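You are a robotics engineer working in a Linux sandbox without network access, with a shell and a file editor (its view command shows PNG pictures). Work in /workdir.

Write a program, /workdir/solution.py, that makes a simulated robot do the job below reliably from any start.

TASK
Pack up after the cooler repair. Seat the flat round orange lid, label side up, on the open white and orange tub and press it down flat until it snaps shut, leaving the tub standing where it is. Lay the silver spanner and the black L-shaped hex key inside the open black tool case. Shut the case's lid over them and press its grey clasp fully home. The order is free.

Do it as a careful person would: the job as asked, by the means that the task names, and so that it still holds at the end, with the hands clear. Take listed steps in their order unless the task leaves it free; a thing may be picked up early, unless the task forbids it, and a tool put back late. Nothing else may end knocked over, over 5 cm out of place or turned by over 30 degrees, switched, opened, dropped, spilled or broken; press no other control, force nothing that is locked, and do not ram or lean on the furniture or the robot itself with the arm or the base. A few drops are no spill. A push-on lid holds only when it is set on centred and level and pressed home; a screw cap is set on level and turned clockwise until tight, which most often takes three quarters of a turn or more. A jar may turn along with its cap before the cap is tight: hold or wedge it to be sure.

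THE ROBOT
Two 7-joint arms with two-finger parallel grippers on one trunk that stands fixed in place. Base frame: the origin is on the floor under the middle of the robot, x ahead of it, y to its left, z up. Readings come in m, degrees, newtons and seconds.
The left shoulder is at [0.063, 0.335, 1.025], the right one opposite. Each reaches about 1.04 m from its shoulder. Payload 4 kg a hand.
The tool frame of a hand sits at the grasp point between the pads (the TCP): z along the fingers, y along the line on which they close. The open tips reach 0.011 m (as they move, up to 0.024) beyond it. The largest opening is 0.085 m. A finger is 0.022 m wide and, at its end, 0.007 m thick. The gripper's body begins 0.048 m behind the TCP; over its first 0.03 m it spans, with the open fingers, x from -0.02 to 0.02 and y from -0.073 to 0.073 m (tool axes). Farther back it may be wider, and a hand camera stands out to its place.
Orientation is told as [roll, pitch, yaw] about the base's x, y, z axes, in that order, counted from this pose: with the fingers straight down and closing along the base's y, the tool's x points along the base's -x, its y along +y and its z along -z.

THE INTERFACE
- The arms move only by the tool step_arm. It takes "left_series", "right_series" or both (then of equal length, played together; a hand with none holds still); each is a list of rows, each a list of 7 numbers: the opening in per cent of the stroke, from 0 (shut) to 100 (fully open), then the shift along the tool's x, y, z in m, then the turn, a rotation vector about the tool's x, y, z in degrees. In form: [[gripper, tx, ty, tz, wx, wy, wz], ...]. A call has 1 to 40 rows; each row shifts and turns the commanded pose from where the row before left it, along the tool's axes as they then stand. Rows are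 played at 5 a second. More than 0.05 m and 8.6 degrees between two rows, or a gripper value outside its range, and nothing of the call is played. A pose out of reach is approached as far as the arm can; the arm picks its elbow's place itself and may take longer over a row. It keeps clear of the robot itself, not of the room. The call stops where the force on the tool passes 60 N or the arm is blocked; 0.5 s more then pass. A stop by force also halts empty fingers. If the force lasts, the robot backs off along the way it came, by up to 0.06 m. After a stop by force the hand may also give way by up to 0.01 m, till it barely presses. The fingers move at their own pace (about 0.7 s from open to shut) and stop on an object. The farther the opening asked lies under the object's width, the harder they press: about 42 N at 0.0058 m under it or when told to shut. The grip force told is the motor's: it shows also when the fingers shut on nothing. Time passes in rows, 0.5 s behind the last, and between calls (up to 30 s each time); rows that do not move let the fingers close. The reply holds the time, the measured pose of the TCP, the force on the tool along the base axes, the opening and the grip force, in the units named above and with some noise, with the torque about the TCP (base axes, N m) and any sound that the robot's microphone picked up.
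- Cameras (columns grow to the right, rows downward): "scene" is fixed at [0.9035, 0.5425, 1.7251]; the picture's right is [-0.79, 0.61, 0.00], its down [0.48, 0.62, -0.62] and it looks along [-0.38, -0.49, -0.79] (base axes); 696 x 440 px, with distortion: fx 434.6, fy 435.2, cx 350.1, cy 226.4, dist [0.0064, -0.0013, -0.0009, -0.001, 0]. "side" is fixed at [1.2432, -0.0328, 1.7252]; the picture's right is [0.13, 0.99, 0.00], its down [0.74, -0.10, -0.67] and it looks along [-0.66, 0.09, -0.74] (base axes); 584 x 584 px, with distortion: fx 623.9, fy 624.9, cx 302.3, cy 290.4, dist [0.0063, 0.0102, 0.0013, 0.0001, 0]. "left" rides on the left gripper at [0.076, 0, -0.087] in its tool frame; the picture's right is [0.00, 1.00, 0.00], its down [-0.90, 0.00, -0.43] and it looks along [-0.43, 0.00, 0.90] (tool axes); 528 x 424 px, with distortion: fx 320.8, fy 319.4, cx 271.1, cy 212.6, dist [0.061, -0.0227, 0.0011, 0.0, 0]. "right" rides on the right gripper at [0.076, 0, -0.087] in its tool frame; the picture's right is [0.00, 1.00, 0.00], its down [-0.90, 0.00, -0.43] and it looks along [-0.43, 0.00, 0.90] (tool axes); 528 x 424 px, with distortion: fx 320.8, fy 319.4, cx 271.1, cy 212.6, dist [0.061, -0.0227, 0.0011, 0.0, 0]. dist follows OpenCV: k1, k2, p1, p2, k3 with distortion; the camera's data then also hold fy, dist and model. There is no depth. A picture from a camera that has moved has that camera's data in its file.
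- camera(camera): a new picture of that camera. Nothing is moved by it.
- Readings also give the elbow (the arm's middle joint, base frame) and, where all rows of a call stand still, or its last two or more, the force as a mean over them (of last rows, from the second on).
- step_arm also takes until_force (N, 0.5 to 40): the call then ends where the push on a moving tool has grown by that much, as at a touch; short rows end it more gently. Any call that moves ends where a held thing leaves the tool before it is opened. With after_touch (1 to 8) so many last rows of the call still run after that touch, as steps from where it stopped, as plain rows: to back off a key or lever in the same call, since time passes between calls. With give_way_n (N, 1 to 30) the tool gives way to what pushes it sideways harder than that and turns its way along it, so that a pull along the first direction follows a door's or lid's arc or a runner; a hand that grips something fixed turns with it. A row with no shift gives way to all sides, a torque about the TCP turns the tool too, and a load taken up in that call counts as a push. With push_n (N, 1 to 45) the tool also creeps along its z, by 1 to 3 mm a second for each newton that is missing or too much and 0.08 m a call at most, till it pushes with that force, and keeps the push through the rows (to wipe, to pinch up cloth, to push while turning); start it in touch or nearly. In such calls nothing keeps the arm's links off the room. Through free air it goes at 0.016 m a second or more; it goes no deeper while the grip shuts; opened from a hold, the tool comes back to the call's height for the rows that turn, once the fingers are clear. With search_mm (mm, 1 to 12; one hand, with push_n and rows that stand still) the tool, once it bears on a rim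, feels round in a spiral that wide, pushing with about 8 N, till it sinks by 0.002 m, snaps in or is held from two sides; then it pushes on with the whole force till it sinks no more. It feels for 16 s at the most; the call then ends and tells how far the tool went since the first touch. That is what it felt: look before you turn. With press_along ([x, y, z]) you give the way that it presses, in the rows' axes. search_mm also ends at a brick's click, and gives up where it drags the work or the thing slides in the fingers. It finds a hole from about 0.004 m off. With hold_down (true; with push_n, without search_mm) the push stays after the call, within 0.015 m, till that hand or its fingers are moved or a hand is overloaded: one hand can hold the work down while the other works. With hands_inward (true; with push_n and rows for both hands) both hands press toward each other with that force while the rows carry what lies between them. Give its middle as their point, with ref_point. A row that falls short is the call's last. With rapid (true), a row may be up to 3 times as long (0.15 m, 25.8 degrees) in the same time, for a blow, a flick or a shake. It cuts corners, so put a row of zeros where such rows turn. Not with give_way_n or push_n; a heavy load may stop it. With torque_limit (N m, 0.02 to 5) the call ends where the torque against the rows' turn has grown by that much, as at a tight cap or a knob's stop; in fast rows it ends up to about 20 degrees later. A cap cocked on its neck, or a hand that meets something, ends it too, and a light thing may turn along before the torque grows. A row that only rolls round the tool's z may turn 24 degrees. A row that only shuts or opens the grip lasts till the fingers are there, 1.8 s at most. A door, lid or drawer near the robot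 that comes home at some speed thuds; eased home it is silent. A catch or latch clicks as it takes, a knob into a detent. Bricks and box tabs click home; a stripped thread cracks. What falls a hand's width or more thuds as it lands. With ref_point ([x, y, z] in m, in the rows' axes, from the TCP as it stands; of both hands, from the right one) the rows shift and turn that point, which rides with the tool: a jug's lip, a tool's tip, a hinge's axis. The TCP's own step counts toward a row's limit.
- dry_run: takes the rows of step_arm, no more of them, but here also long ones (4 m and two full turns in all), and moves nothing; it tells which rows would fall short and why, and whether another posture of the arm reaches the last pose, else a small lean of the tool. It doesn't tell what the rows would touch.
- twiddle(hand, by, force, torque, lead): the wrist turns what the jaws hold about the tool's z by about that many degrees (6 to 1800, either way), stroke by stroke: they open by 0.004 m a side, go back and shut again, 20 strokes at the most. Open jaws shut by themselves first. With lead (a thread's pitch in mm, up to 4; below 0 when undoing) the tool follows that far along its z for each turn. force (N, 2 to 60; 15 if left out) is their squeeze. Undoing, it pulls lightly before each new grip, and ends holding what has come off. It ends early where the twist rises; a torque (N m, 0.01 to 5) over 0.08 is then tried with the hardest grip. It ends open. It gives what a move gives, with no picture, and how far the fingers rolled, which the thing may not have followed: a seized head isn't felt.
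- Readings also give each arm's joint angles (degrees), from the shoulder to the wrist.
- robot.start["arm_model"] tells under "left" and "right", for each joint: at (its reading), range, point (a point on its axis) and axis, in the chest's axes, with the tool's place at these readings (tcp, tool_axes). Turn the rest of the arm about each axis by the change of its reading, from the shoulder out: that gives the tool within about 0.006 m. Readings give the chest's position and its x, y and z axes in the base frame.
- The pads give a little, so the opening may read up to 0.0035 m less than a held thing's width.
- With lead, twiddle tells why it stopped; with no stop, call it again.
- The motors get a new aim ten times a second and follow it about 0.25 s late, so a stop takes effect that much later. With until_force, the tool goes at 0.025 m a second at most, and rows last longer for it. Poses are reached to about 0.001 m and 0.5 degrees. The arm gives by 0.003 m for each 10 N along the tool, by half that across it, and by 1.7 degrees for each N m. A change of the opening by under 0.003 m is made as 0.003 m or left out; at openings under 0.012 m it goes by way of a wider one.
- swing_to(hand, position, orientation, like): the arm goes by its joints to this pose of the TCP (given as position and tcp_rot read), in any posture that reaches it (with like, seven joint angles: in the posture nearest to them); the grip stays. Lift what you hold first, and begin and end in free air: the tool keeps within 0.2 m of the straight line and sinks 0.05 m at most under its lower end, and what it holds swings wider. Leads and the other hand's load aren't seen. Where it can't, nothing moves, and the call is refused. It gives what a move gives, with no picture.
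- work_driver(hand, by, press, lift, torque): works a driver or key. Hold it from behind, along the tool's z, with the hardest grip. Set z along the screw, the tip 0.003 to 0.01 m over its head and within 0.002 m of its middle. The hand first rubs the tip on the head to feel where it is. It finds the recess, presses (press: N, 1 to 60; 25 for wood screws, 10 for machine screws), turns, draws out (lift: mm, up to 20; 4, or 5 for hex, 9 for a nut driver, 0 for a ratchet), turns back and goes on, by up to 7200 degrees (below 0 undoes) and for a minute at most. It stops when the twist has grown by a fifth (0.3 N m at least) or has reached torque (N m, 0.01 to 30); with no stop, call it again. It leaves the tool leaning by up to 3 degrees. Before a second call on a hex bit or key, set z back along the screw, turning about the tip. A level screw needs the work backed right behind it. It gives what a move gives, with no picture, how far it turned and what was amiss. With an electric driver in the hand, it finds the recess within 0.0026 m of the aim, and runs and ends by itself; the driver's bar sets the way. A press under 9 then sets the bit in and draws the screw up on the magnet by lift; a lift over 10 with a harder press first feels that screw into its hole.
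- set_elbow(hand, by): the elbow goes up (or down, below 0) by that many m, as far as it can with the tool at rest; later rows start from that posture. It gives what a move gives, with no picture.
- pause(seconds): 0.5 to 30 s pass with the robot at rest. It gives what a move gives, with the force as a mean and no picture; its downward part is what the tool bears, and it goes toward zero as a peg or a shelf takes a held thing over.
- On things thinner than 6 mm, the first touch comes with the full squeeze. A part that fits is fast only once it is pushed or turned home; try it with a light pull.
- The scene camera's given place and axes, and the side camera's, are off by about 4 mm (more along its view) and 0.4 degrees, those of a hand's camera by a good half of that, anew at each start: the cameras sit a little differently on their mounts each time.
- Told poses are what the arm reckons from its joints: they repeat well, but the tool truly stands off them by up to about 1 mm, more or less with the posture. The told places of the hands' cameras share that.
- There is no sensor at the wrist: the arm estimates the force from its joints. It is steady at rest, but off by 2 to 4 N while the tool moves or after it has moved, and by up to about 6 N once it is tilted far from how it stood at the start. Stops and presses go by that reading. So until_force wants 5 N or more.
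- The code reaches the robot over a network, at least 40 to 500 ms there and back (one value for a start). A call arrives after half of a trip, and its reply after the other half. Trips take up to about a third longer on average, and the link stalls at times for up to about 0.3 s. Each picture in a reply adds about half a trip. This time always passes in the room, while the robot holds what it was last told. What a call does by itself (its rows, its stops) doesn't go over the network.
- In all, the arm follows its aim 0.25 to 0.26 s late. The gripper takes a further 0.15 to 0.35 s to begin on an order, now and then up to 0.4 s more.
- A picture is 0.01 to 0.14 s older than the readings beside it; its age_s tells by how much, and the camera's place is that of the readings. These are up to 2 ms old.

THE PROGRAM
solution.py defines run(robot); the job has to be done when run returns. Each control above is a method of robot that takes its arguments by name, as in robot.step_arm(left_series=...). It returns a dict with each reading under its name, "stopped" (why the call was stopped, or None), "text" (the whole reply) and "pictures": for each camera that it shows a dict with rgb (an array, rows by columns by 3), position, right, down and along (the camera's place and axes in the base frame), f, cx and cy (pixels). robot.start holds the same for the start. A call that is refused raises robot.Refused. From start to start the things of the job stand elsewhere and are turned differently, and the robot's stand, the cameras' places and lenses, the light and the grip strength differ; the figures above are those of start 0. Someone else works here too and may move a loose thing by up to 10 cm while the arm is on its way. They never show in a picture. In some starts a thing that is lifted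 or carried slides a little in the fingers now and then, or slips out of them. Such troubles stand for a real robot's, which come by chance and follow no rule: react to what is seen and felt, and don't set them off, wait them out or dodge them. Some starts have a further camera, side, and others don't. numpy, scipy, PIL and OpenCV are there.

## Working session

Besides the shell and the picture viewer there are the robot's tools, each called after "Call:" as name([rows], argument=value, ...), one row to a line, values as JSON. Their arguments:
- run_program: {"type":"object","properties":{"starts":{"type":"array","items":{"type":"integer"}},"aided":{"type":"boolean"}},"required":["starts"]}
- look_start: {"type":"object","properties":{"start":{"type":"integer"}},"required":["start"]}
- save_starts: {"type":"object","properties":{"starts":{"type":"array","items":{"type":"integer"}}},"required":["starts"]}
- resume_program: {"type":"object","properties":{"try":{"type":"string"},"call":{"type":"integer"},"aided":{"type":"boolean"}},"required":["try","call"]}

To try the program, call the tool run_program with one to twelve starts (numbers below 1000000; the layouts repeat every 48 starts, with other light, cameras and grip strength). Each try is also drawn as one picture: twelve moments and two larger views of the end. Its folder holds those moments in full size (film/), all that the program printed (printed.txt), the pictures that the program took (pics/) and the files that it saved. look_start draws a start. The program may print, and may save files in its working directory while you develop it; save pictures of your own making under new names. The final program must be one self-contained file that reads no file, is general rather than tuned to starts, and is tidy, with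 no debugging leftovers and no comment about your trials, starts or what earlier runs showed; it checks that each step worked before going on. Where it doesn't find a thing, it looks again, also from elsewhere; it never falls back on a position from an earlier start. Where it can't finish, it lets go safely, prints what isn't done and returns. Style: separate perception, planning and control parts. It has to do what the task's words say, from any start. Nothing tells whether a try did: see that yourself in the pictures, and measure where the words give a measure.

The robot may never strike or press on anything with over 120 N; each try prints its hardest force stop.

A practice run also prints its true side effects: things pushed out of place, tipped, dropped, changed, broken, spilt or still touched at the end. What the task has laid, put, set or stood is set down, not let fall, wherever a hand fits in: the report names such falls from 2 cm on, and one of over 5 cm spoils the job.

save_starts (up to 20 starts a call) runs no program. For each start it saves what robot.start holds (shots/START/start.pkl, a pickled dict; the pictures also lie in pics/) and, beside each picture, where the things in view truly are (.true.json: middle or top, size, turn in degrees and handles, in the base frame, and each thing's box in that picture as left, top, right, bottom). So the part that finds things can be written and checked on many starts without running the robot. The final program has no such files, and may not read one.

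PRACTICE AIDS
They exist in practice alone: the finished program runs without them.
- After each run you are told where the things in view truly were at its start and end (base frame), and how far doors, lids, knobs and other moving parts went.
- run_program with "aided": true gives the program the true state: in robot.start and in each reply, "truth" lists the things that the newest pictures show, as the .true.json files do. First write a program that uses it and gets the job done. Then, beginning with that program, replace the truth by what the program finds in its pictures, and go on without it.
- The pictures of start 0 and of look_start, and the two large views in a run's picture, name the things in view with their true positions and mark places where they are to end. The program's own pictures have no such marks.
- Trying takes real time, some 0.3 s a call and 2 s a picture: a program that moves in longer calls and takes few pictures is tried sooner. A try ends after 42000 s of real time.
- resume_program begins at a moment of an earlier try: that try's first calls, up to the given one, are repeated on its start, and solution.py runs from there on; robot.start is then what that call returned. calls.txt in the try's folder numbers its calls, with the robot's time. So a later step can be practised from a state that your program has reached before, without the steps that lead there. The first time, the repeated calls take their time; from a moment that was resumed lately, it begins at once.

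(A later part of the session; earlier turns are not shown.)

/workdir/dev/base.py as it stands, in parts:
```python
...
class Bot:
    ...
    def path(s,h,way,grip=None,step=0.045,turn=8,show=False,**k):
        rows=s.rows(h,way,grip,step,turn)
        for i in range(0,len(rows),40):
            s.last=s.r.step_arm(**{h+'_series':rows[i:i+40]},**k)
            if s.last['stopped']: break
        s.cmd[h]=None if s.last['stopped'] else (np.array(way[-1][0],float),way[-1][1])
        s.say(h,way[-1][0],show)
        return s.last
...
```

Call:
run_program(starts=[36,37,38,39,40,41,42,43,44,45,46,47])

```text
start 36: the program ran to its end; ended at 443 s after 250 calls; force stops 0; side effects: none; picture: runs/059_start36/film.png
truly, at the start (base frame, m): hand cleaner tub middle [0.509, 0.46, 0.925], turned 88.0 degrees; spanner middle [0.713, -0.34, 0.883], turned 176.0 degrees; tool case top [0.695, 0.084, 0.884], turned 94.0 degrees; hex key middle [0.52, -0.175, 0.882], turned 52.0 degrees; tool case lid middle [0.703, -0.022, 1.01], turned to 92.1 degrees (shut 0.0, open 105.0); tool case clasp middle [0.686, 0.201, 0.889], turned to 75.0 degrees (shut 0.0, open 75.0); lid middle [0.52, 0.32, 0.885], turned -90.0 degrees
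truly, at the end (base frame, m): hand cleaner tub middle [0.51, 0.461, 0.925], turned 88.0 degrees; spanner middle [0.685, 0.095, 0.887], turned -154.0 degrees; tool case top [0.702, 0.084, 0.884], turned 94.0 degrees; hex key middle [0.66, 0.126, 0.886], turned -173.0 degrees; tool case lid middle [0.702, 0.084, 0.91], turned to -0.0 degrees (shut 0.0, open 105.0); tool case clasp middle [0.693, 0.193, 0.905], turned to 0.0 degrees (shut 0.0, open 75.0); lid middle [0.51, 0.461, 0.968], turned -68.0 degrees
truly, parts that move: tool case lid turns from 0 (shut) to 105 (open) degrees: 92.1 at the start, -0 to 101.5 on the way, -0 at the end; tool case clasp turns from 0 (shut) to 75 (open) degrees: 75 at the start, -0 to 75 on the way, 0 at the end; cooler latch turns from 0 (shut) to 90 (open) degrees: -0 at the start, -0 to -0 on the way, -0 at the end; cooler lid turns from 0 (shut) to 100 (open) degrees: -0 at the start, -0 to -0 on the way, -0 at the end; plain end carrying handle turns from 0 (shut) to 168 (open) degrees: -0 at the start, -0 to -0 on the way, 0 at the end
setback: the hex key is not seen
done

start 37: the program ran to its end; ended at 385 s after 205 calls; force stops 0; side effects: none; picture: runs/059_start37/film.png
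truly, at the start (base frame, m): hand cleaner tub middle [0.529, 0.488, 0.925], turned -68.0 degrees; spanner middle [0.733, -0.425, 0.883], turned 150.0 degrees; tool case top [0.645, 0.079, 0.884], turned -1.0 degrees; hex key middle [0.617, -0.305, 0.882], turned -156.0 degrees; tool case lid middle [0.539, 0.081, 1.01], turned to 92.1 degrees (shut 0.0, open 105.0); tool case clasp middle [0.763, 0.076, 0.889], turned to 75.0 degrees (shut 0.0, open 75.0); lid middle [0.52, 0.32, 0.885], turned -90.0 degrees
truly, at the end (base frame, m): hand cleaner tub middle [0.53, 0.489, 0.925], turned -68.0 degrees; spanner middle [0.661, 0.06, 0.887], turned -119.0 degrees; tool case top [0.641, 0.079, 0.884], turned -1.0 degrees; hex key middle [0.705, 0.03, 0.886], turned -111.0 degrees; tool case lid middle [0.642, 0.079, 0.91], turned to -0.0 degrees (shut 0.0, open 105.0); tool case clasp middle [0.751, 0.076, 0.905], turned to 0.0 degrees (shut 0.0, open 75.0); lid middle [0.53, 0.489, 0.968], turned -65.0 degrees
truly, parts that move: tool case lid turns from 0 (shut) to 105 (open) degrees: 92.1 at the start, -0 to 92.1 on the way, -0 at the end; tool case clasp turns from 0 (shut) to 75 (open) degrees: 75 at the start, -0 to 75 on the way, 0 at the end; cooler latch turns from 0 (shut) to 90 (open) degrees: -0 at the start, -0 to -0 on the way, -0 at the end; cooler lid turns from 0 (shut) to 100 (open) degrees: -0 at the start, -0 to -0 on the way, -0 at the end; plain end carrying handle turns from 0 (shut) to 168 (open) degrees: -0 at the start, -0 to -0 on the way, -0 at the end
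done

start 38: the program ran to its end; ended at 1112 s after 541 calls; force stops 0; side effects: none; picture: runs/059_start38/film.png
truly, at the start (base frame, m): hand cleaner tub middle [0.605, 0.463, 0.925], turned 161.0 degrees; spanner middle [0.722, -0.491, 0.883], turned -85.0 degrees; tool case top [0.725, 0.105, 0.884], turned 179.0 degrees; hex key middle [0.513, -0.151, 0.882], turned -35.0 degrees; tool case lid middle [0.831, 0.104, 1.01], turned to 92.1 degrees (shut 0.0, open 105.0); tool case clasp middle [0.607, 0.106, 0.889], turned to 75.0 degrees (shut 0.0, open 75.0)
truly, at the end (base frame, m): hand cleaner tub middle [0.606, 0.463, 0.925], turned 161.0 degrees; spanner middle [0.712, 0.086, 0.887], turned -118.0 degrees; tool case top [0.726, 0.104, 0.884], turned 179.0 degrees; hex key middle [0.727, 0.196, 0.886], turned -20.0 degrees; tool case lid middle [0.855, 0.103, 1.006], turned to 105.0 degrees (shut 0.0, open 105.0); tool case clasp middle [0.608, 0.106, 0.889], turned to 75.0 degrees (shut 0.0, open 75.0); lid middle [0.606, 0.463, 0.968], turned -83.0 degrees
truly, parts that move: tool case lid turns from 0 (shut) to 105 (open) degrees: 92.1 at the start, 92.1 to 105 on the way, 105 at the end; tool case clasp turns from 0 (shut) to 75 (open) degrees: 75 at the start, 75 to 75 on the way, 75 at the end; cooler latch turns from 0 (shut) to 90 (open) degrees: -0 at the start, -0 to -0 on the way, -0 at the end; cooler lid turns from 0 (shut) to 100 (open) degrees: -0 at the start, -0 to -0 on the way, -0 at the end; plain end carrying handle turns from 0 (shut) to 168 (open) degrees: -0 at the start, -0 to -0 on the way, -0 at the end
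setback: the spanner is not in the fingers
setback: the right hand was stopped: stopped in row 9 (right hand): the held thing left the tool; the commanded pose is now the measured one
not done: the case is not shut and clasped

start 39: the program ran to its end; ended at 407 s after 234 calls; force stops 0; side effects: none; picture: runs/059_start39/film.png
truly, at the start (base frame, m): hand cleaner tub middle [0.659, 0.553, 0.925], turned 131.0 degrees; spanner middle [0.662, -0.189, 0.883], turned 2.0 degrees; tool case top [0.706, 0.059, 0.884], turned -69.0 degrees; hex key middle [0.66, -0.413, 0.882], turned 21.0 degrees; tool case lid middle [0.667, 0.158, 1.01], turned to 92.1 degrees (shut 0.0, open 105.0); tool case clasp middle [0.749, -0.051, 0.889], turned to 75.0 degrees (shut 0.0, open 75.0); lid middle [0.57, 0.32, 0.885], turned -90.0 degrees
truly, at the end (base frame, m): hand cleaner tub middle [0.659, 0.553, 0.925], turned 131.0 degrees; spanner middle [0.722, 0.038, 0.887], turned 7.0 degrees; tool case top [0.711, 0.066, 0.884], turned -70.0 degrees; hex key middle [0.696, 0.094, 0.886], turned 6.0 degrees; tool case lid middle [0.712, 0.066, 0.91], turned to -0.0 degrees (shut 0.0, open 105.0); tool case clasp middle [0.75, -0.037, 0.905], turned to 0.0 degrees (shut 0.0, open 75.0)
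truly, parts that move: tool case lid turns from 0 (shut) to 105 (open) degrees: 92.1 at the start, -0 to 105 on the way, -0 at the end; tool case clasp turns from 0 (shut) to 75 (open) degrees: 75 at the start, -0 to 75 on the way, 0 at the end; cooler latch turns from 0 (shut) to 90 (open) degrees: -0 at the start, -0 to -0 on the way, -0 at the end; plain end carrying handle turns from 0 (shut) to 168 (open) degrees: -0 at the start, -0 to -0 on the way, -0 at the end; cooler lid turns from 0 (shut) to 100 (open) degrees: -0 at the start, -0 to -0 on the way, -0 at the end
setback: the right hand was stopped: stopped in row 6 (right hand): the held thing left the tool; the commanded pose is now the measured one
done

start 40: the program ran to its end; ended at 448 s after 244 calls; force stops 0; side effects: none; picture: runs/059_start40/film.png
truly, at the start (base frame, m): hand cleaner tub middle [0.475, 0.485, 0.925], turned -109.0 degrees; spanner middle [0.702, -0.514, 0.883], turned 85.0 degrees; tool case top [0.527, 0.04, 0.884], turned 110.0 degrees; hex key middle [0.514, -0.249, 0.882], turned -156.0 degrees; tool case lid middle [0.563, -0.06, 1.01], turned to 92.1 degrees (shut 0.0, open 105.0); tool case clasp middle [0.487, 0.151, 0.889], turned to 75.0 degrees (shut 0.0, open 75.0); lid middle [0.47, 0.27, 0.885], turned -90.0 degrees; tool case middle [0.543, 0.049, 0.893], turned 110.0 degrees
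truly, at the end (base frame, m): hand cleaner tub middle [0.475, 0.485, 0.925], turned -109.0 degrees; spanner middle [0.522, 0.052, 0.887], turned -169.0 degrees; tool case top [0.53, 0.041, 0.884], turned 110.0 degrees; hex key middle [0.53, -0.011, 0.886], turned 175.0 degrees; tool case lid middle [0.53, 0.041, 0.91], turned to -0.0 degrees (shut 0.0, open 105.0); tool case clasp middle [0.493, 0.144, 0.905], turned to 0.0 degrees (shut 0.0, open 75.0); lid middle [0.475, 0.485, 0.968], turned -65.0 degrees
truly, parts that move: tool case lid turns from 0 (shut) to 105 (open) degrees: 92.1 at the start, -0 to 105 on the way, -0 at the end; tool case clasp turns from 0 (shut) to 75 (open) degrees: 75 at the start, -0 to 75 on the way, 0 at the end; cooler latch turns from 0 (shut) to 90 (open) degrees: -0 at the start, -0 to -0 on the way, -0 at the end; cooler lid turns from 0 (shut) to 100 (open) degrees: -0 at the start, -0 to -0 on the way, -0 at the end; plain end carrying handle turns from 0 (shut) to 168 (open) degrees: -0 at the start, -0 to -0 on the way, -0 at the end
setback: the right hand was stopped: stopped in row 7 (right hand): the held thing left the tool; the commanded pose is now the measured one
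done

start 41: the program ran to its end; ended at 428 s after 251 calls; force stops 0; side effects: none; picture: runs/059_start41/film.png
truly, at the start (base frame, m): hand cleaner tub middle [0.657, 0.348, 0.925], turned 1.0 degrees; spanner middle [0.735, -0.304, 0.883], turned -60.0 degrees; tool case top [0.61, -0.104, 0.884], turned -93.0 degrees; hex key middle [0.527, -0.552, 0.882], turned 69.0 degrees; tool case lid middle [0.615, 0.002, 1.01], turned to 92.1 degrees (shut 0.0, open 105.0); tool case clasp middle [0.604, -0.222, 0.889], turned to 75.0 degrees (shut 0.0, open 75.0); lid middle [0.52, 0.22, 0.885], turned -90.0 degrees
truly, at the end (base frame, m): hand cleaner tub middle [0.657, 0.348, 0.925], turned 1.0 degrees; spanner middle [0.631, -0.119, 0.887], turned -29.0 degrees; tool case top [0.617, -0.102, 0.884], turned -93.0 degrees; hex key middle [0.567, -0.16, 0.886], turned 158.0 degrees; tool case lid middle [0.617, -0.102, 0.91], turned to -0.0 degrees (shut 0.0, open 105.0); tool case clasp middle [0.611, -0.212, 0.905], turned to 0.0 degrees (shut 0.0, open 75.0); lid middle [0.657, 0.348, 0.968], turned -90.0 degrees
truly, parts that move: tool case lid turns from 0 (shut) to 105 (open) degrees: 92.1 at the start, -0 to 105 on the way, -0 at the end; tool case clasp turns from 0 (shut) to 75 (open) degrees: 75 at the start, -0 to 75 on the way, 0 at the end; cooler latch turns from 0 (shut) to 90 (open) degrees: -0 at the start, -0 to -0 on the way, -0 at the end; plain end carrying handle turns from 0 (shut) to 168 (open) degrees: -0 at the start, -0 to -0 on the way, -0 at the end; cooler lid turns from 0 (shut) to 100 (open) degrees: -0 at the start, -0 to -0 on the way, -0 at the end
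setback: the hex key is not seen
done

start 42: the program ran to its end; ended at 372 s after 210 calls; force stops 0; side effects: none; picture: runs/059_start42/film.png
truly, at the start (base frame, m): hand cleaner tub middle [0.827, 0.19, 0.925], turned 101.0 degrees; spanner middle [0.576, -0.351, 0.883], turned -4.0 degrees; tool case top [0.675, -0.053, 0.884], turned 102.0 degrees; hex key middle [0.637, -0.617, 0.882], turned -128.0 degrees; tool case lid middle [0.697, -0.157, 1.01], turned to 92.1 degrees (shut 0.0, open 105.0); tool case clasp middle [0.65, 0.062, 0.889], turned to 75.0 degrees (shut 0.0, open 75.0); lid middle [0.57, 0.22, 0.885], turned -90.0 degrees
truly, at the end (base frame, m): hand cleaner tub middle [0.828, 0.19, 0.925], turned 101.0 degrees; spanner middle [0.666, -0.043, 0.887], turned 41.0 degrees; tool case top [0.683, -0.057, 0.884], turned 101.0 degrees; hex key middle [0.725, -0.08, 0.886], turned -159.0 degrees; tool case lid middle [0.683, -0.057, 0.91], turned to -0.0 degrees (shut 0.0, open 105.0); tool case clasp middle [0.661, 0.05, 0.905], turned to 0.0 degrees (shut 0.0, open 75.0)
truly, parts that move: tool case lid turns from 0 (shut) to 105 (open) degrees: 92.1 at the start, -0 to 105 on the way, -0 at the end; tool case clasp turns from 0 (shut) to 75 (open) degrees: 75 at the start, -0 to 75 on the way, 0 at the end; cooler latch turns from 0 (shut) to 90 (open) degrees: -0 at the start, -0 to -0 on the way, -0 at the end; plain end carrying handle turns from 0 (shut) to 168 (open) degrees: -0 at the start, -0 to -0 on the way, -0 at the end
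done

start 43: the program ran to its end; ended at 498 s after 267 calls; force stops 0; side effects: none; picture: runs/059_start43/film.png
truly, at the start (base frame, m): hand cleaner tub middle [0.681, 0.259, 0.925], turned 37.0 degrees; spanner middle [0.708, -0.289, 0.883], turned -51.0 degrees; tool case top [0.536, 0.001, 0.884], turned -78.0 degrees; hex key middle [0.565, -0.411, 0.882], turned -139.0 degrees; tool case lid middle [0.513, 0.105, 1.01], turned to 92.1 degrees (shut 0.0, open 105.0); tool case clasp middle [0.561, -0.114, 0.889], turned to 75.0 degrees (shut 0.0, open 75.0); lid middle [0.47, 0.27, 0.885], turned -90.0 degrees; tool case middle [0.519, -0.006, 0.893], turned -78.0 degrees
truly, at the end (base frame, m): hand cleaner tub middle [0.681, 0.259, 0.925], turned 37.0 degrees; spanner middle [0.549, -0.039, 0.887], turned 9.0 degrees; tool case top [0.54, 0.004, 0.884], turned -78.0 degrees; hex key middle [0.546, 0.034, 0.886], turned -153.0 degrees; tool case lid middle [0.54, 0.004, 0.91], turned to -0.0 degrees (shut 0.0, open 105.0); tool case clasp middle [0.563, -0.103, 0.905], turned to 0.0 degrees (shut 0.0, open 75.0)
truly, parts that move: tool case lid turns from 0 (shut) to 105 (open) degrees: 92.1 at the start, -0 to 105 on the way, -0 at the end; tool case clasp turns from 0 (shut) to 75 (open) degrees: 75 at the start, -0 to 75 on the way, 0 at the end; cooler latch turns from 0 (shut) to 90 (open) degrees: -0 at the start, -0 to -0 on the way, -0 at the end; plain end carrying handle turns from 0 (shut) to 168 (open) degrees: -0 at the start, -0 to -0 on the way, -0 at the end; cooler lid turns from 0 (shut) to 100 (open) degrees: -0 at the start, -0 to -0 on the way, -0 at the end
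setback: the hex key is not in the fingers
setback: the right hand was stopped: stopped in row 7 (right hand): the held thing left the tool; the commanded pose is now the measured one
setback: the right hand was stopped: stopped in row 6 (right hand): the held thing left the tool; the commanded pose is now the measured one
done

start 44: the program ran to its end; ended at 517 s after 254 calls; force stops 0; side effects: none; picture: runs/059_start44/film.png
truly, at the start (base frame, m): hand cleaner tub middle [0.627, 0.482, 0.925], turned -80.0 degrees; spanner middle [0.464, -0.276, 0.883], turned -65.0 degrees; tool case top [0.671, 0.018, 0.884], turned -30.0 degrees; hex key middle [0.477, -0.439, 0.882], turned 169.0 degrees; tool case lid middle [0.579, 0.071, 1.01], turned to 92.1 degrees (shut 0.0, open 105.0); tool case clasp middle [0.773, -0.041, 0.889], turned to 75.0 degrees (shut 0.0, open 75.0); lid middle [0.52, 0.27, 0.885], turned -90.0 degrees
truly, at the end (base frame, m): hand cleaner tub middle [0.63, 0.484, 0.925], turned -80.0 degrees; spanner middle [0.682, 0.0, 0.887], turned -94.0 degrees; tool case top [0.674, 0.022, 0.884], turned -30.0 degrees; hex key middle [0.753, 0.033, 0.886], turned -131.0 degrees; tool case lid middle [0.674, 0.021, 0.91], turned to -0.0 degrees (shut 0.0, open 105.0); tool case clasp middle [0.769, -0.033, 0.905], turned to 0.0 degrees (shut 0.0, open 75.0); lid middle [0.63, 0.484, 0.968], turned -77.0 degrees
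truly, parts that move: tool case lid turns from 0 (shut) to 105 (open) degrees: 92.1 at the start, -0 to 105 on the way, -0 at the end; tool case clasp turns from 0 (shut) to 75 (open) degrees: 75 at the start, -0 to 75 on the way, 0 at the end; cooler latch turns from 0 (shut) to 90 (open) degrees: -0 at the start, -0 to -0 on the way, -0 at the end; plain end carrying handle turns from 0 (shut) to 168 (open) degrees: -0 at the start, -0 to -0 on the way, -0 at the end; cooler lid turns from 0 (shut) to 100 (open) degrees: -0 at the start, -0 to -0 on the way, -0 at the end
setback: the right hand was stopped: stopped in row 6 (right hand): the held thing left the tool; the commanded pose is now the measured one
done

start 45: the program ran to its end; ended at 469 s after 258 calls; force stops 0; side effects: none; picture: runs/059_start45/film.png
truly, at the start (base frame, m): hand cleaner tub middle [0.63, 0.265, 0.925], turned -63.0 degrees; spanner middle [0.597, -0.384, 0.883], turned -108.0 degrees; tool case top [0.499, -0.054, 0.884], turned 93.0 degrees; hex key middle [0.605, -0.513, 0.882], turned 36.0 degrees; tool case lid middle [0.505, -0.16, 1.01], turned to 92.1 degrees (shut 0.0, open 105.0); tool case clasp middle [0.493, 0.063, 0.889], turned to 75.0 degrees (shut 0.0, open 75.0); lid middle [0.47, 0.27, 0.885], turned -90.0 degrees; tool case middle [0.517, -0.05, 0.893], turned 93.0 degrees
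truly, at the end (base frame, m): hand cleaner tub middle [0.63, 0.265, 0.925], turned -63.0 degrees; spanner middle [0.519, -0.053, 0.887], turned 130.0 degrees; tool case top [0.508, -0.06, 0.884], turned 93.0 degrees; tool case lid middle [0.508, -0.059, 0.91], turned to -0.0 degrees (shut 0.0, open 105.0); tool case clasp middle [0.503, 0.05, 0.905], turned to 0.0 degrees (shut 0.0, open 75.0); lid middle [0.63, 0.265, 0.968], turned -93.0 degrees
truly, parts that move: tool case lid turns from 0 (shut) to 105 (open) degrees: 92.1 at the start, -0 to 105 on the way, -0 at the end; tool case clasp turns from 0 (shut) to 75 (open) degrees: 75 at the start, -0 to 75 on the way, 0 at the end; cooler latch turns from 0 (shut) to 90 (open) degrees: -0 at the start, -0 to -0 on the way, -0 at the end; cooler lid turns from 0 (shut) to 100 (open) degrees: -0 at the start, -0 to -0 on the way, -0 at the end; plain end carrying handle turns from 0 (shut) to 168 (open) degrees: -0 at the start, -0 to -0 on the way, -0 at the end
setback: the right hand was stopped: stopped in row 8 (right hand): the held thing left the tool; the commanded pose is now the measured one
setback: the right hand was stopped: stopped in row 11 (right hand): the held thing left the tool; the commanded pose is now the measured one
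done

start 46: the program ran to its end; ended at 951 s after 458 calls; force stops 18, the hardest at 80 N; side effects: none; picture: runs/059_start46/film.png
truly, at the start (base frame, m): hand cleaner tub middle [0.499, 0.488, 0.925], turned 142.0 degrees; spanner middle [0.591, -0.459, 0.883], turned -145.0 degrees; tool case top [0.611, 0.106, 0.884], turned 104.0 degrees; hex key middle [0.519, -0.101, 0.882], turned -157.0 degrees; tool case lid middle [0.637, 0.003, 1.01], turned to 92.1 degrees (shut 0.0, open 105.0); tool case clasp middle [0.583, 0.22, 0.889], turned to 75.0 degrees (shut 0.0, open 75.0); lid middle [0.37, 0.32, 0.885], turned -90.0 degrees; tool case middle [0.628, 0.113, 0.893], turned 104.0 degrees
truly, at the end (base frame, m): hand cleaner tub middle [0.499, 0.488, 0.925], turned 142.0 degrees; tool case top [0.619, 0.106, 0.884], turned 104.0 degrees; tool case lid middle [0.619, 0.106, 0.91], turned to -0.0 degrees (shut 0.0, open 105.0); tool case clasp middle [0.592, 0.213, 0.905], turned to 0.0 degrees (shut 0.0, open 75.0)
truly, parts that move: tool case lid turns from 0 (shut) to 105 (open) degrees: 92.1 at the start, -0 to 105 on the way, -0 at the end; tool case clasp turns from 0 (shut) to 75 (open) degrees: 75 at the start, -0 to 75 on the way, 0 at the end; cooler latch turns from 0 (shut) to 90 (open) degrees: -0 at the start, -0 to -0 on the way, -0 at the end; cooler lid turns from 0 (shut) to 100 (open) degrees: -0 at the start, -0 to -0 on the way, -0 at the end; plain end carrying handle turns from 0 (shut) to 168 (open) degrees: -0 at the start, -0 to -0 on the way, -0 at the end
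is now the measured one
setback: the left arm was stopped: stopped (left hand): the force on the tool passed its limit at 65 N (the readings are from after the stop); the commanded pose is now the measured one
setback: the right arm was stopped: stopped (right hand): the force on the tool passed its limit at 71 N (the readings are from after the stop); the commanded pose is now the measured one
setback: the right arm was stopped: stopped (right hand): the force on the tool passed its limit at 63 N (the readings are from after the stop); the commanded pose is now the measured one
setback: the left arm was stopped: stopped (left hand): the force on the tool passed its limit at 80 N (the readings are from after the stop); the commanded pose is now the measured one
setback: the left arm was stopped: stopped (left hand): the force on the tool passed its limit at 66 N (the readings are from after the stop); the commanded pose is now the measured one
setback: the left arm was stopped: stopped (left hand): the force on the tool passed its limit at 69 N (the readings are from after the stop); the commanded pose is now the measured one
setback: the left arm was stopped: stopped (left hand): the force on the tool passed its limit at 66 N (the readings are from after the stop); the commanded pose is now the measured one
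setback: the right arm was stopped: stopped (right hand): the force on the tool passed its limit at 66 N (the readings are from after the stop); the commanded pose is now the measured one
setback: the left arm was stopped: stopped (left hand): the force on the tool passed its limit at 70 N (the readings are from after the stop); the commanded pose is now the measured one
setback: the right arm was stopped: stopped (right hand): the force on the tool passed its limit at 60 N (the readings are from after the stop); the commanded pose is now the measured one
setback: the right arm was stopped: stopped (right hand): the force on the tool passed its limit at 72 N (the readings are from after the stop); the commanded pose is now the measured one
setback: the right arm was stopped: stopped (right hand): the force on the tool passed its limit at 60 N (the readings are from after the stop); the commanded pose is now the measured one
setback: the left arm was stopped: stopped (left hand): the force on the tool passed its limit at 64 N (the readings are from after the stop); the commanded pose is now the measured one
not done: the lid is not snapped onto the tub

start 47: the program ran to its end; ended at 352 s after 213 calls; force stops 0; side effects: none; picture: runs/059_start47/film.png
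truly, at the start (base frame, m): hand cleaner tub middle [0.709, 0.371, 0.925], turned -87.0 degrees; spanner middle [0.706, -0.313, 0.883], turned -78.0 degrees; tool case top [0.692, 0.093, 0.884], turned -139.0 degrees; hex key middle [0.522, -0.281, 0.882], turned 109.0 degrees; tool case lid middle [0.772, 0.163, 1.01], turned to 92.1 degrees (shut 0.0, open 105.0); tool case clasp middle [0.603, 0.016, 0.889], turned to 75.0 degrees (shut 0.0, open 75.0)
truly, at the end (base frame, m): hand cleaner tub middle [0.709, 0.371, 0.925], turned -87.0 degrees; spanner middle [0.714, 0.068, 0.887], turned -2.0 degrees; tool case top [0.697, 0.092, 0.884], turned -139.0 degrees; hex key middle [0.686, 0.128, 0.886], turned 154.0 degrees; tool case lid middle [0.696, 0.091, 0.91], turned to -0.0 degrees (shut 0.0, open 105.0); tool case clasp middle [0.614, 0.019, 0.905], turned to 0.0 degrees (shut 0.0, open 75.0)
truly, parts that move: tool case lid turns from 0 (shut) to 105 (open) degrees: 92.1 at the start, -0 to 92.1 on the way, -0 at the end; tool case clasp turns from 0 (shut) to 75 (open) degrees: 75 at the start, -0 to 75 on the way, 0 at the end; cooler latch turns from 0 (shut) to 90 (open) degrees: -0 at the start, -0 to -0 on the way, -0 at the end; cooler lid turns from 0 (shut) to 100 (open) degrees: -0 at the start, -0 to -0 on the way, -0 at the end; plain end carrying handle turns from 0 (shut) to 168 (open) degrees: -0 at the start, -0 to -0 on the way, -0 at the end
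done
```

View /workdir/runs/059_start46/film.png

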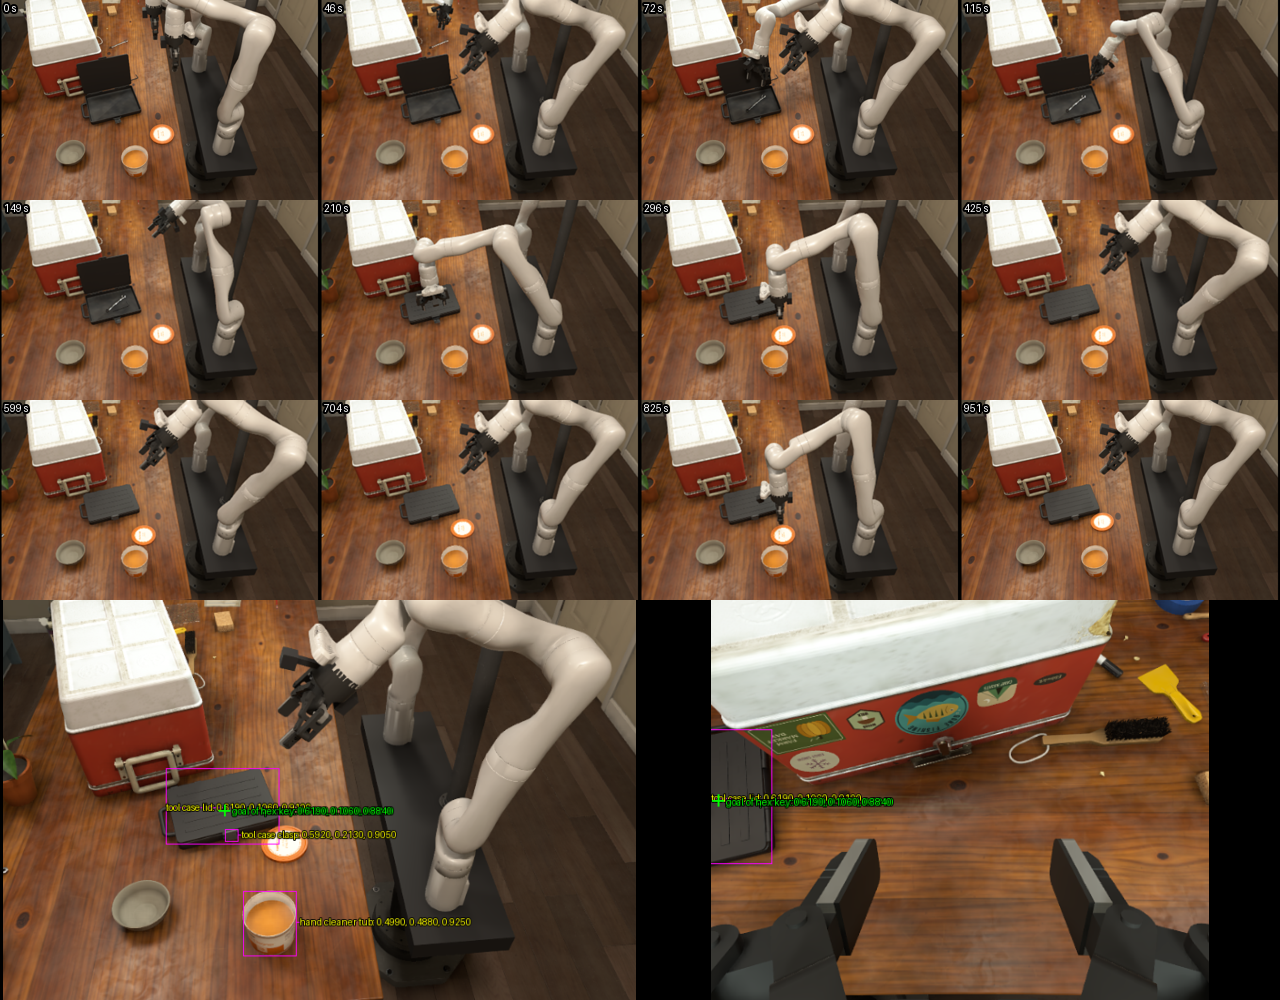

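View /workdir/runs/059_start38/film.png

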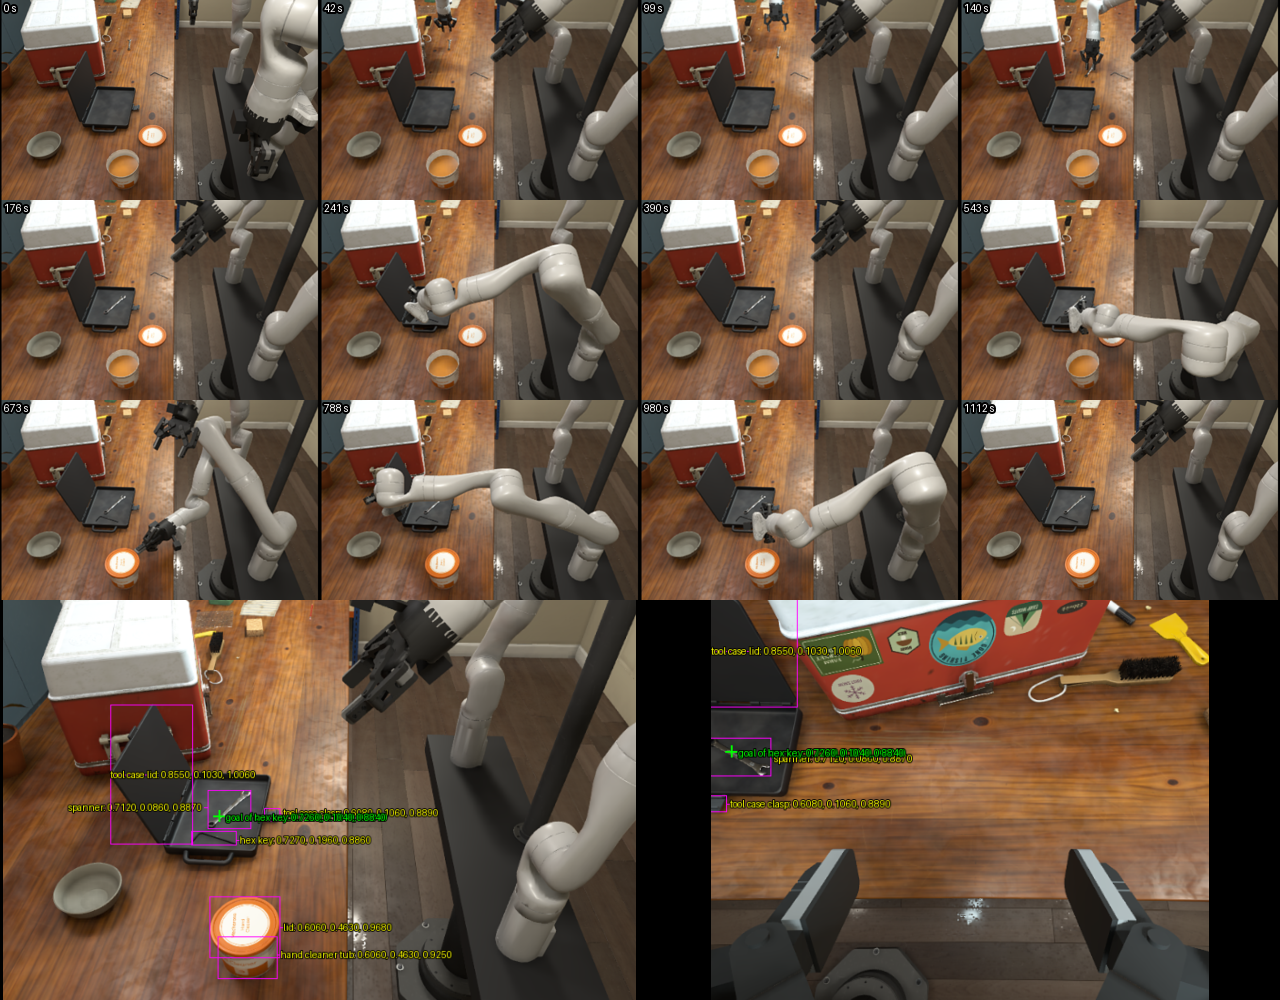

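```bash
cd /workdir; cut -c1-130 runs/059_start46/printed.txt; sed -n '165,330p' runs/059_start46/calls.txt | sed 's/ s / /;s/step_arm/S/;s/dry_run/d/;s/camera/CAM/' | cut -c1-40| tr '\n' ';'; echo; ls runs/059_start46/pics/*.png | xargs -n1 basename | sed 's/.png//' | tr '\n' ' '
```

```text
setback: the case is not where it was
setback: the left arm was stopped: stopped (left hand): the force on the tool passed its limit at 66 N (the readings are from afte
setback: the right arm was stopped: stopped (right hand): the force on the tool passed its limit at 61 N (the readings are from af
setback: the left arm was stopped: stopped (left hand): the force on the tool passed its limit at 69 N (the readings are from afte
setback: the right arm was stopped: stopped (right hand): the force on the tool passed its limit at 62 N (the readings are from af
setback: the left arm was stopped: stopped (left hand): the force on the tool passed its limit at 72 N (the readings are from afte
setback: the left arm was stopped: stopped (left hand): the force on the tool passed its limit at 65 N (the readings are from afte
setback: the right arm was stopped: stopped (right hand): the force on the tool passed its limit at 71 N (the readings are from af
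setback: the right arm was stopped: stopped (right hand): the force on the tool passed its limit at 63 N (the readings are from af
setback: the left arm was stopped: stopped (left hand): the force on the tool passed its limit at 80 N (the readings are from afte
setback: the left arm was stopped: stopped (left hand): the force on the tool passed its limit at 66 N (the readings are from afte
setback: the left arm was stopped: stopped (left hand): the force on the tool passed its limit at 69 N (the readings are from afte
setback: the left arm was stopped: stopped (left hand): the force on the tool passed its limit at 66 N (the readings are from afte
setback: the right arm was stopped: stopped (right hand): the force on the tool passed its limit at 66 N (the readings are from af
setback: the left arm was stopped: stopped (left hand): the force on the tool passed its limit at 70 N (the readings are from afte
setback: the right arm was stopped: stopped (right hand): the force on the tool passed its limit at 60 N (the readings are from af
setback: the right arm was stopped: stopped (right hand): the force on the tool passed its limit at 72 N (the readings are from af
setback: the right arm was stopped: stopped (right hand): the force on the tool passed its limit at 60 N (the readings are from af
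setback: the left arm was stopped: stopped (left hand): the force on the tool passed its limit at 64 N (the readings are from afte
not done: the lid is not snapped onto the tub
165 315.9 CAM;166 316.1 CAM;167 320.9 d;168 321.0 d;169 323.6 S;170 323.7 CAM;171 324.0 d;172 324.1 d;173 326.7 S;174 333.0 swing_to;175 338.3 swing_to;176 340.9 swing_to;177 343.7 swing_to;178 345.2 swing_to;179 348.4 swing_to;180 351.1 swing_to;181 355.6 swing_to;182 357.1 swing_to;183 357.2 CAM;184 357.4 CAM;185 361.8 d;186 361.9 d;187 364.5 S;188 364.6 CAM;189 364.9 d;190 365.0 d;191 367.6 S;192 375.2 swing_to;193 377.5 swing_to;194 377.7 d;195 377.7 d;196 381.4 S;197 382.2 S;198 382.2 CAM;199 382.4 CAM;200 385.9 d;201 386.0 d;202 388.7 S;203 388.8 CAM;204 389.1 d;205 389.2 d;206 392.5 S;207 402.1 swing_to;208 406.5 swing_to;209 410.2 swing_to;210 412.5 swing_to;211 414.0 swing_to;212 418.4 swing_to;213 421.0 swing_to;214 425.5 swing_to;215 427.2 swing_to;216 427.3 CAM;217 427.4 CAM;218 430.9 d;219 430.9 d;220 434.3 S;221 434.4 CAM;222 434.6 d;223 434.7 d;224 438.1 S;225 446.0 swing_to;226 449.7 swing_to;227 451.8 swing_to;228 453.7 swing_to;229 457.1 swing_to;230 460.4 swing_to;231 460.5 CAM;232 460.7 CAM;233 464.6 d;234 464.8 d;235 468.2 S;236 468.3 CAM;237 468.6 d;238 468.6 d;239 471.2 S;240 478.5 swing_to;241 480.6 swing_to;242 482.2 swing_to;243 484.9 swing_to;244 487.7 swing_to;245 487.8 CAM;246 488.0 CAM;247 491.8 d;248 491.8 d;249 494.4 S;250 494.5 CAM;251 494.8 d;252 494.9 d;253 497.6 S;254 504.5 swing_to;255 507.5 swing_to;256 512.8 swing_to;257 514.9 swing_to;258 516.7 swing_to;259 520.3 swing_to;260 522.4 swing_to;261 525.2 swing_to;262 530.4 swing_to;263 535.0 swing_to;264 535.0 CAM;265 535.2 CAM;266 539.3 d;267 539.4 d;268 542.0 S;269 542.1 CAM;270 542.4 d;271 542.5 d;272 545.0 S;273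 550.4 swing_to;274 554.9 swing_to;275 557.6 swing_to;276 560.4 swing_to;277 561.8 swing_to;278 565.1 swing_to;279 567.8 swing_to;280 572.4 swing_to;281 573.9 swing_to;282 574.0 CAM;283 574.2 CAM;284 578.3 d;285 578.4 d;286 581.0 S;287 581.1 CAM;288 581.4 d;289 581.4 d;290 584.2 S;291 591.9 swing_to;292 594.1 swing_to;293 594.3 d;294 594.4 d;295 598.6 S;296 599.6 S;297 599.7 CAM;298 599.9 CAM;299 614.7 d;300 614.8 d;301 618.1 S;302 618.2 CAM;303 620.2 S;304 622.0 S;305 624.3 S;306 626.7 S;307 629.7 S;308 631.7 S;309 631.8 CAM;310 632.0 d;311 632.1 d;312 634.7 S;313 639.5 swing_to;314 642.5 swing_to;315 645.4 swing_to;316 648.1 swing_to;317 648.2 CAM;318 648.3 CAM;319 651.1 d;320 651.2 d;321 654.5 S;322 654.6 CAM;323 654.9 d;324 655.0 d;325 657.6 S;326 664.1 swing_to;327 666.5 swing_to;328 666.6 d;329 666.7 d;330 670.3 S;
000_left 000_right 000_scene 000_side 009_left 010_right 014_left 019_scene 020_side 025_right 034_scene 035_side 039_scene 040_side 047_scene 048_side 049_right 053_left 054_right 055_scene 056_side 060_right 068_left 077_scene 078_side 082_scene 083_side 090_scene 091_side 092_left 096_left 097_right 101_left 106_left 107_right 111_right 126_left 127_right 131_left 142_left 168_left 169_right 170_left 171_right 176_left 184_left 194_left 195_right 199_left 214_left 215_right 219_left 230_left 231_right 235_left 250_left 251_right 255_left 266_left 267_right 271_left 281_left 282_right 286_left 302_left 303_right 307_left 321_left 322_right 326_left 337_left 338_right 342_left 350_left 358_left 359_right 363_left 374_left 375_right 379_left 388_left 389_right 394_left 405_left 406_right 411_left 421_left 422_right 426_left 434_left 446_left 447_right 452_left 465_left 466_right 470_left 484_left 485_right 489_left 497_left 
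```

```bash
cd /workdir && ls && wc -l src/*.py && ls runs | tail -15 && cp -r src tmp/src_059 && ls runs/059_start38 runs/059_start38/pics | head -100
```

```text
dev
last.sh
mk.sh
mont.py
pics
runs
shots
solution.py
src
start0
summ.py
tmp
   132 src/p0_head.py
   264 src/p1_things.py
   659 src/p2_perception.py
   904 src/p3_planning.py
   823 src/p4_control.py
    47 src/p5_job.py
  2829 total
058_start123
058_start158
058_start159
059_start36
059_start37
059_start38
059_start39
059_start40
059_start41
059_start42
059_start43
059_start44
059_start45
059_start46
059_start47
runs/059_start38:
calls.txt
film
film.png
pics
printed.txt
solution.py

runs/059_start38/pics:
000_left.json
000_left.png
000_right.json
000_right.png
000_scene.json
000_scene.png
000_side.json
000_side.png
008_left.json
008_left.png
009_right.json
009_right.png
013_left.json
013_left.png
018_scene.json
018_scene.png
019_side.json
019_side.png
024_right.json
024_right.png
039_left.json
039_left.png
040_right.json
040_right.png
041_scene.json
041_scene.png
042_side.json
042_side.png
046_right.json
046_right.png
059_left.json
059_left.png
060_right.json
060_right.png
061_scene.json
061_scene.png
062_side.json
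062_side.png
067_right.json
067_right.png
075_scene.json
075_scene.png
076_side.json
076_side.png
084_left.json
084_left.png
085_right.json
085_right.png
086_scene.json
086_scene.png
087_side.json
087_side.png
092_right.json
092_right.png
100_scene.json
100_scene.png
101_side.json
101_side.png
104_scene.json
104_scene.png
105_side.json
105_side.png
112_scene.json
112_scene.png
113_side.json
113_side.png
114_right.json
114_right.png
118_left.json
118_left.png
119_right.json
119_right.png
120_scene.json
120_scene.png
121_side.json
121_side.png
125_left.json
125_left.png
134_left.json
134_left.png
142_scene.json
142_scene.png
143_side.json
143_side.png
146_scene.json
146_scene.png
147_side.json
147_side.png
153_scene.json
153_scene.png
154_side.json
```

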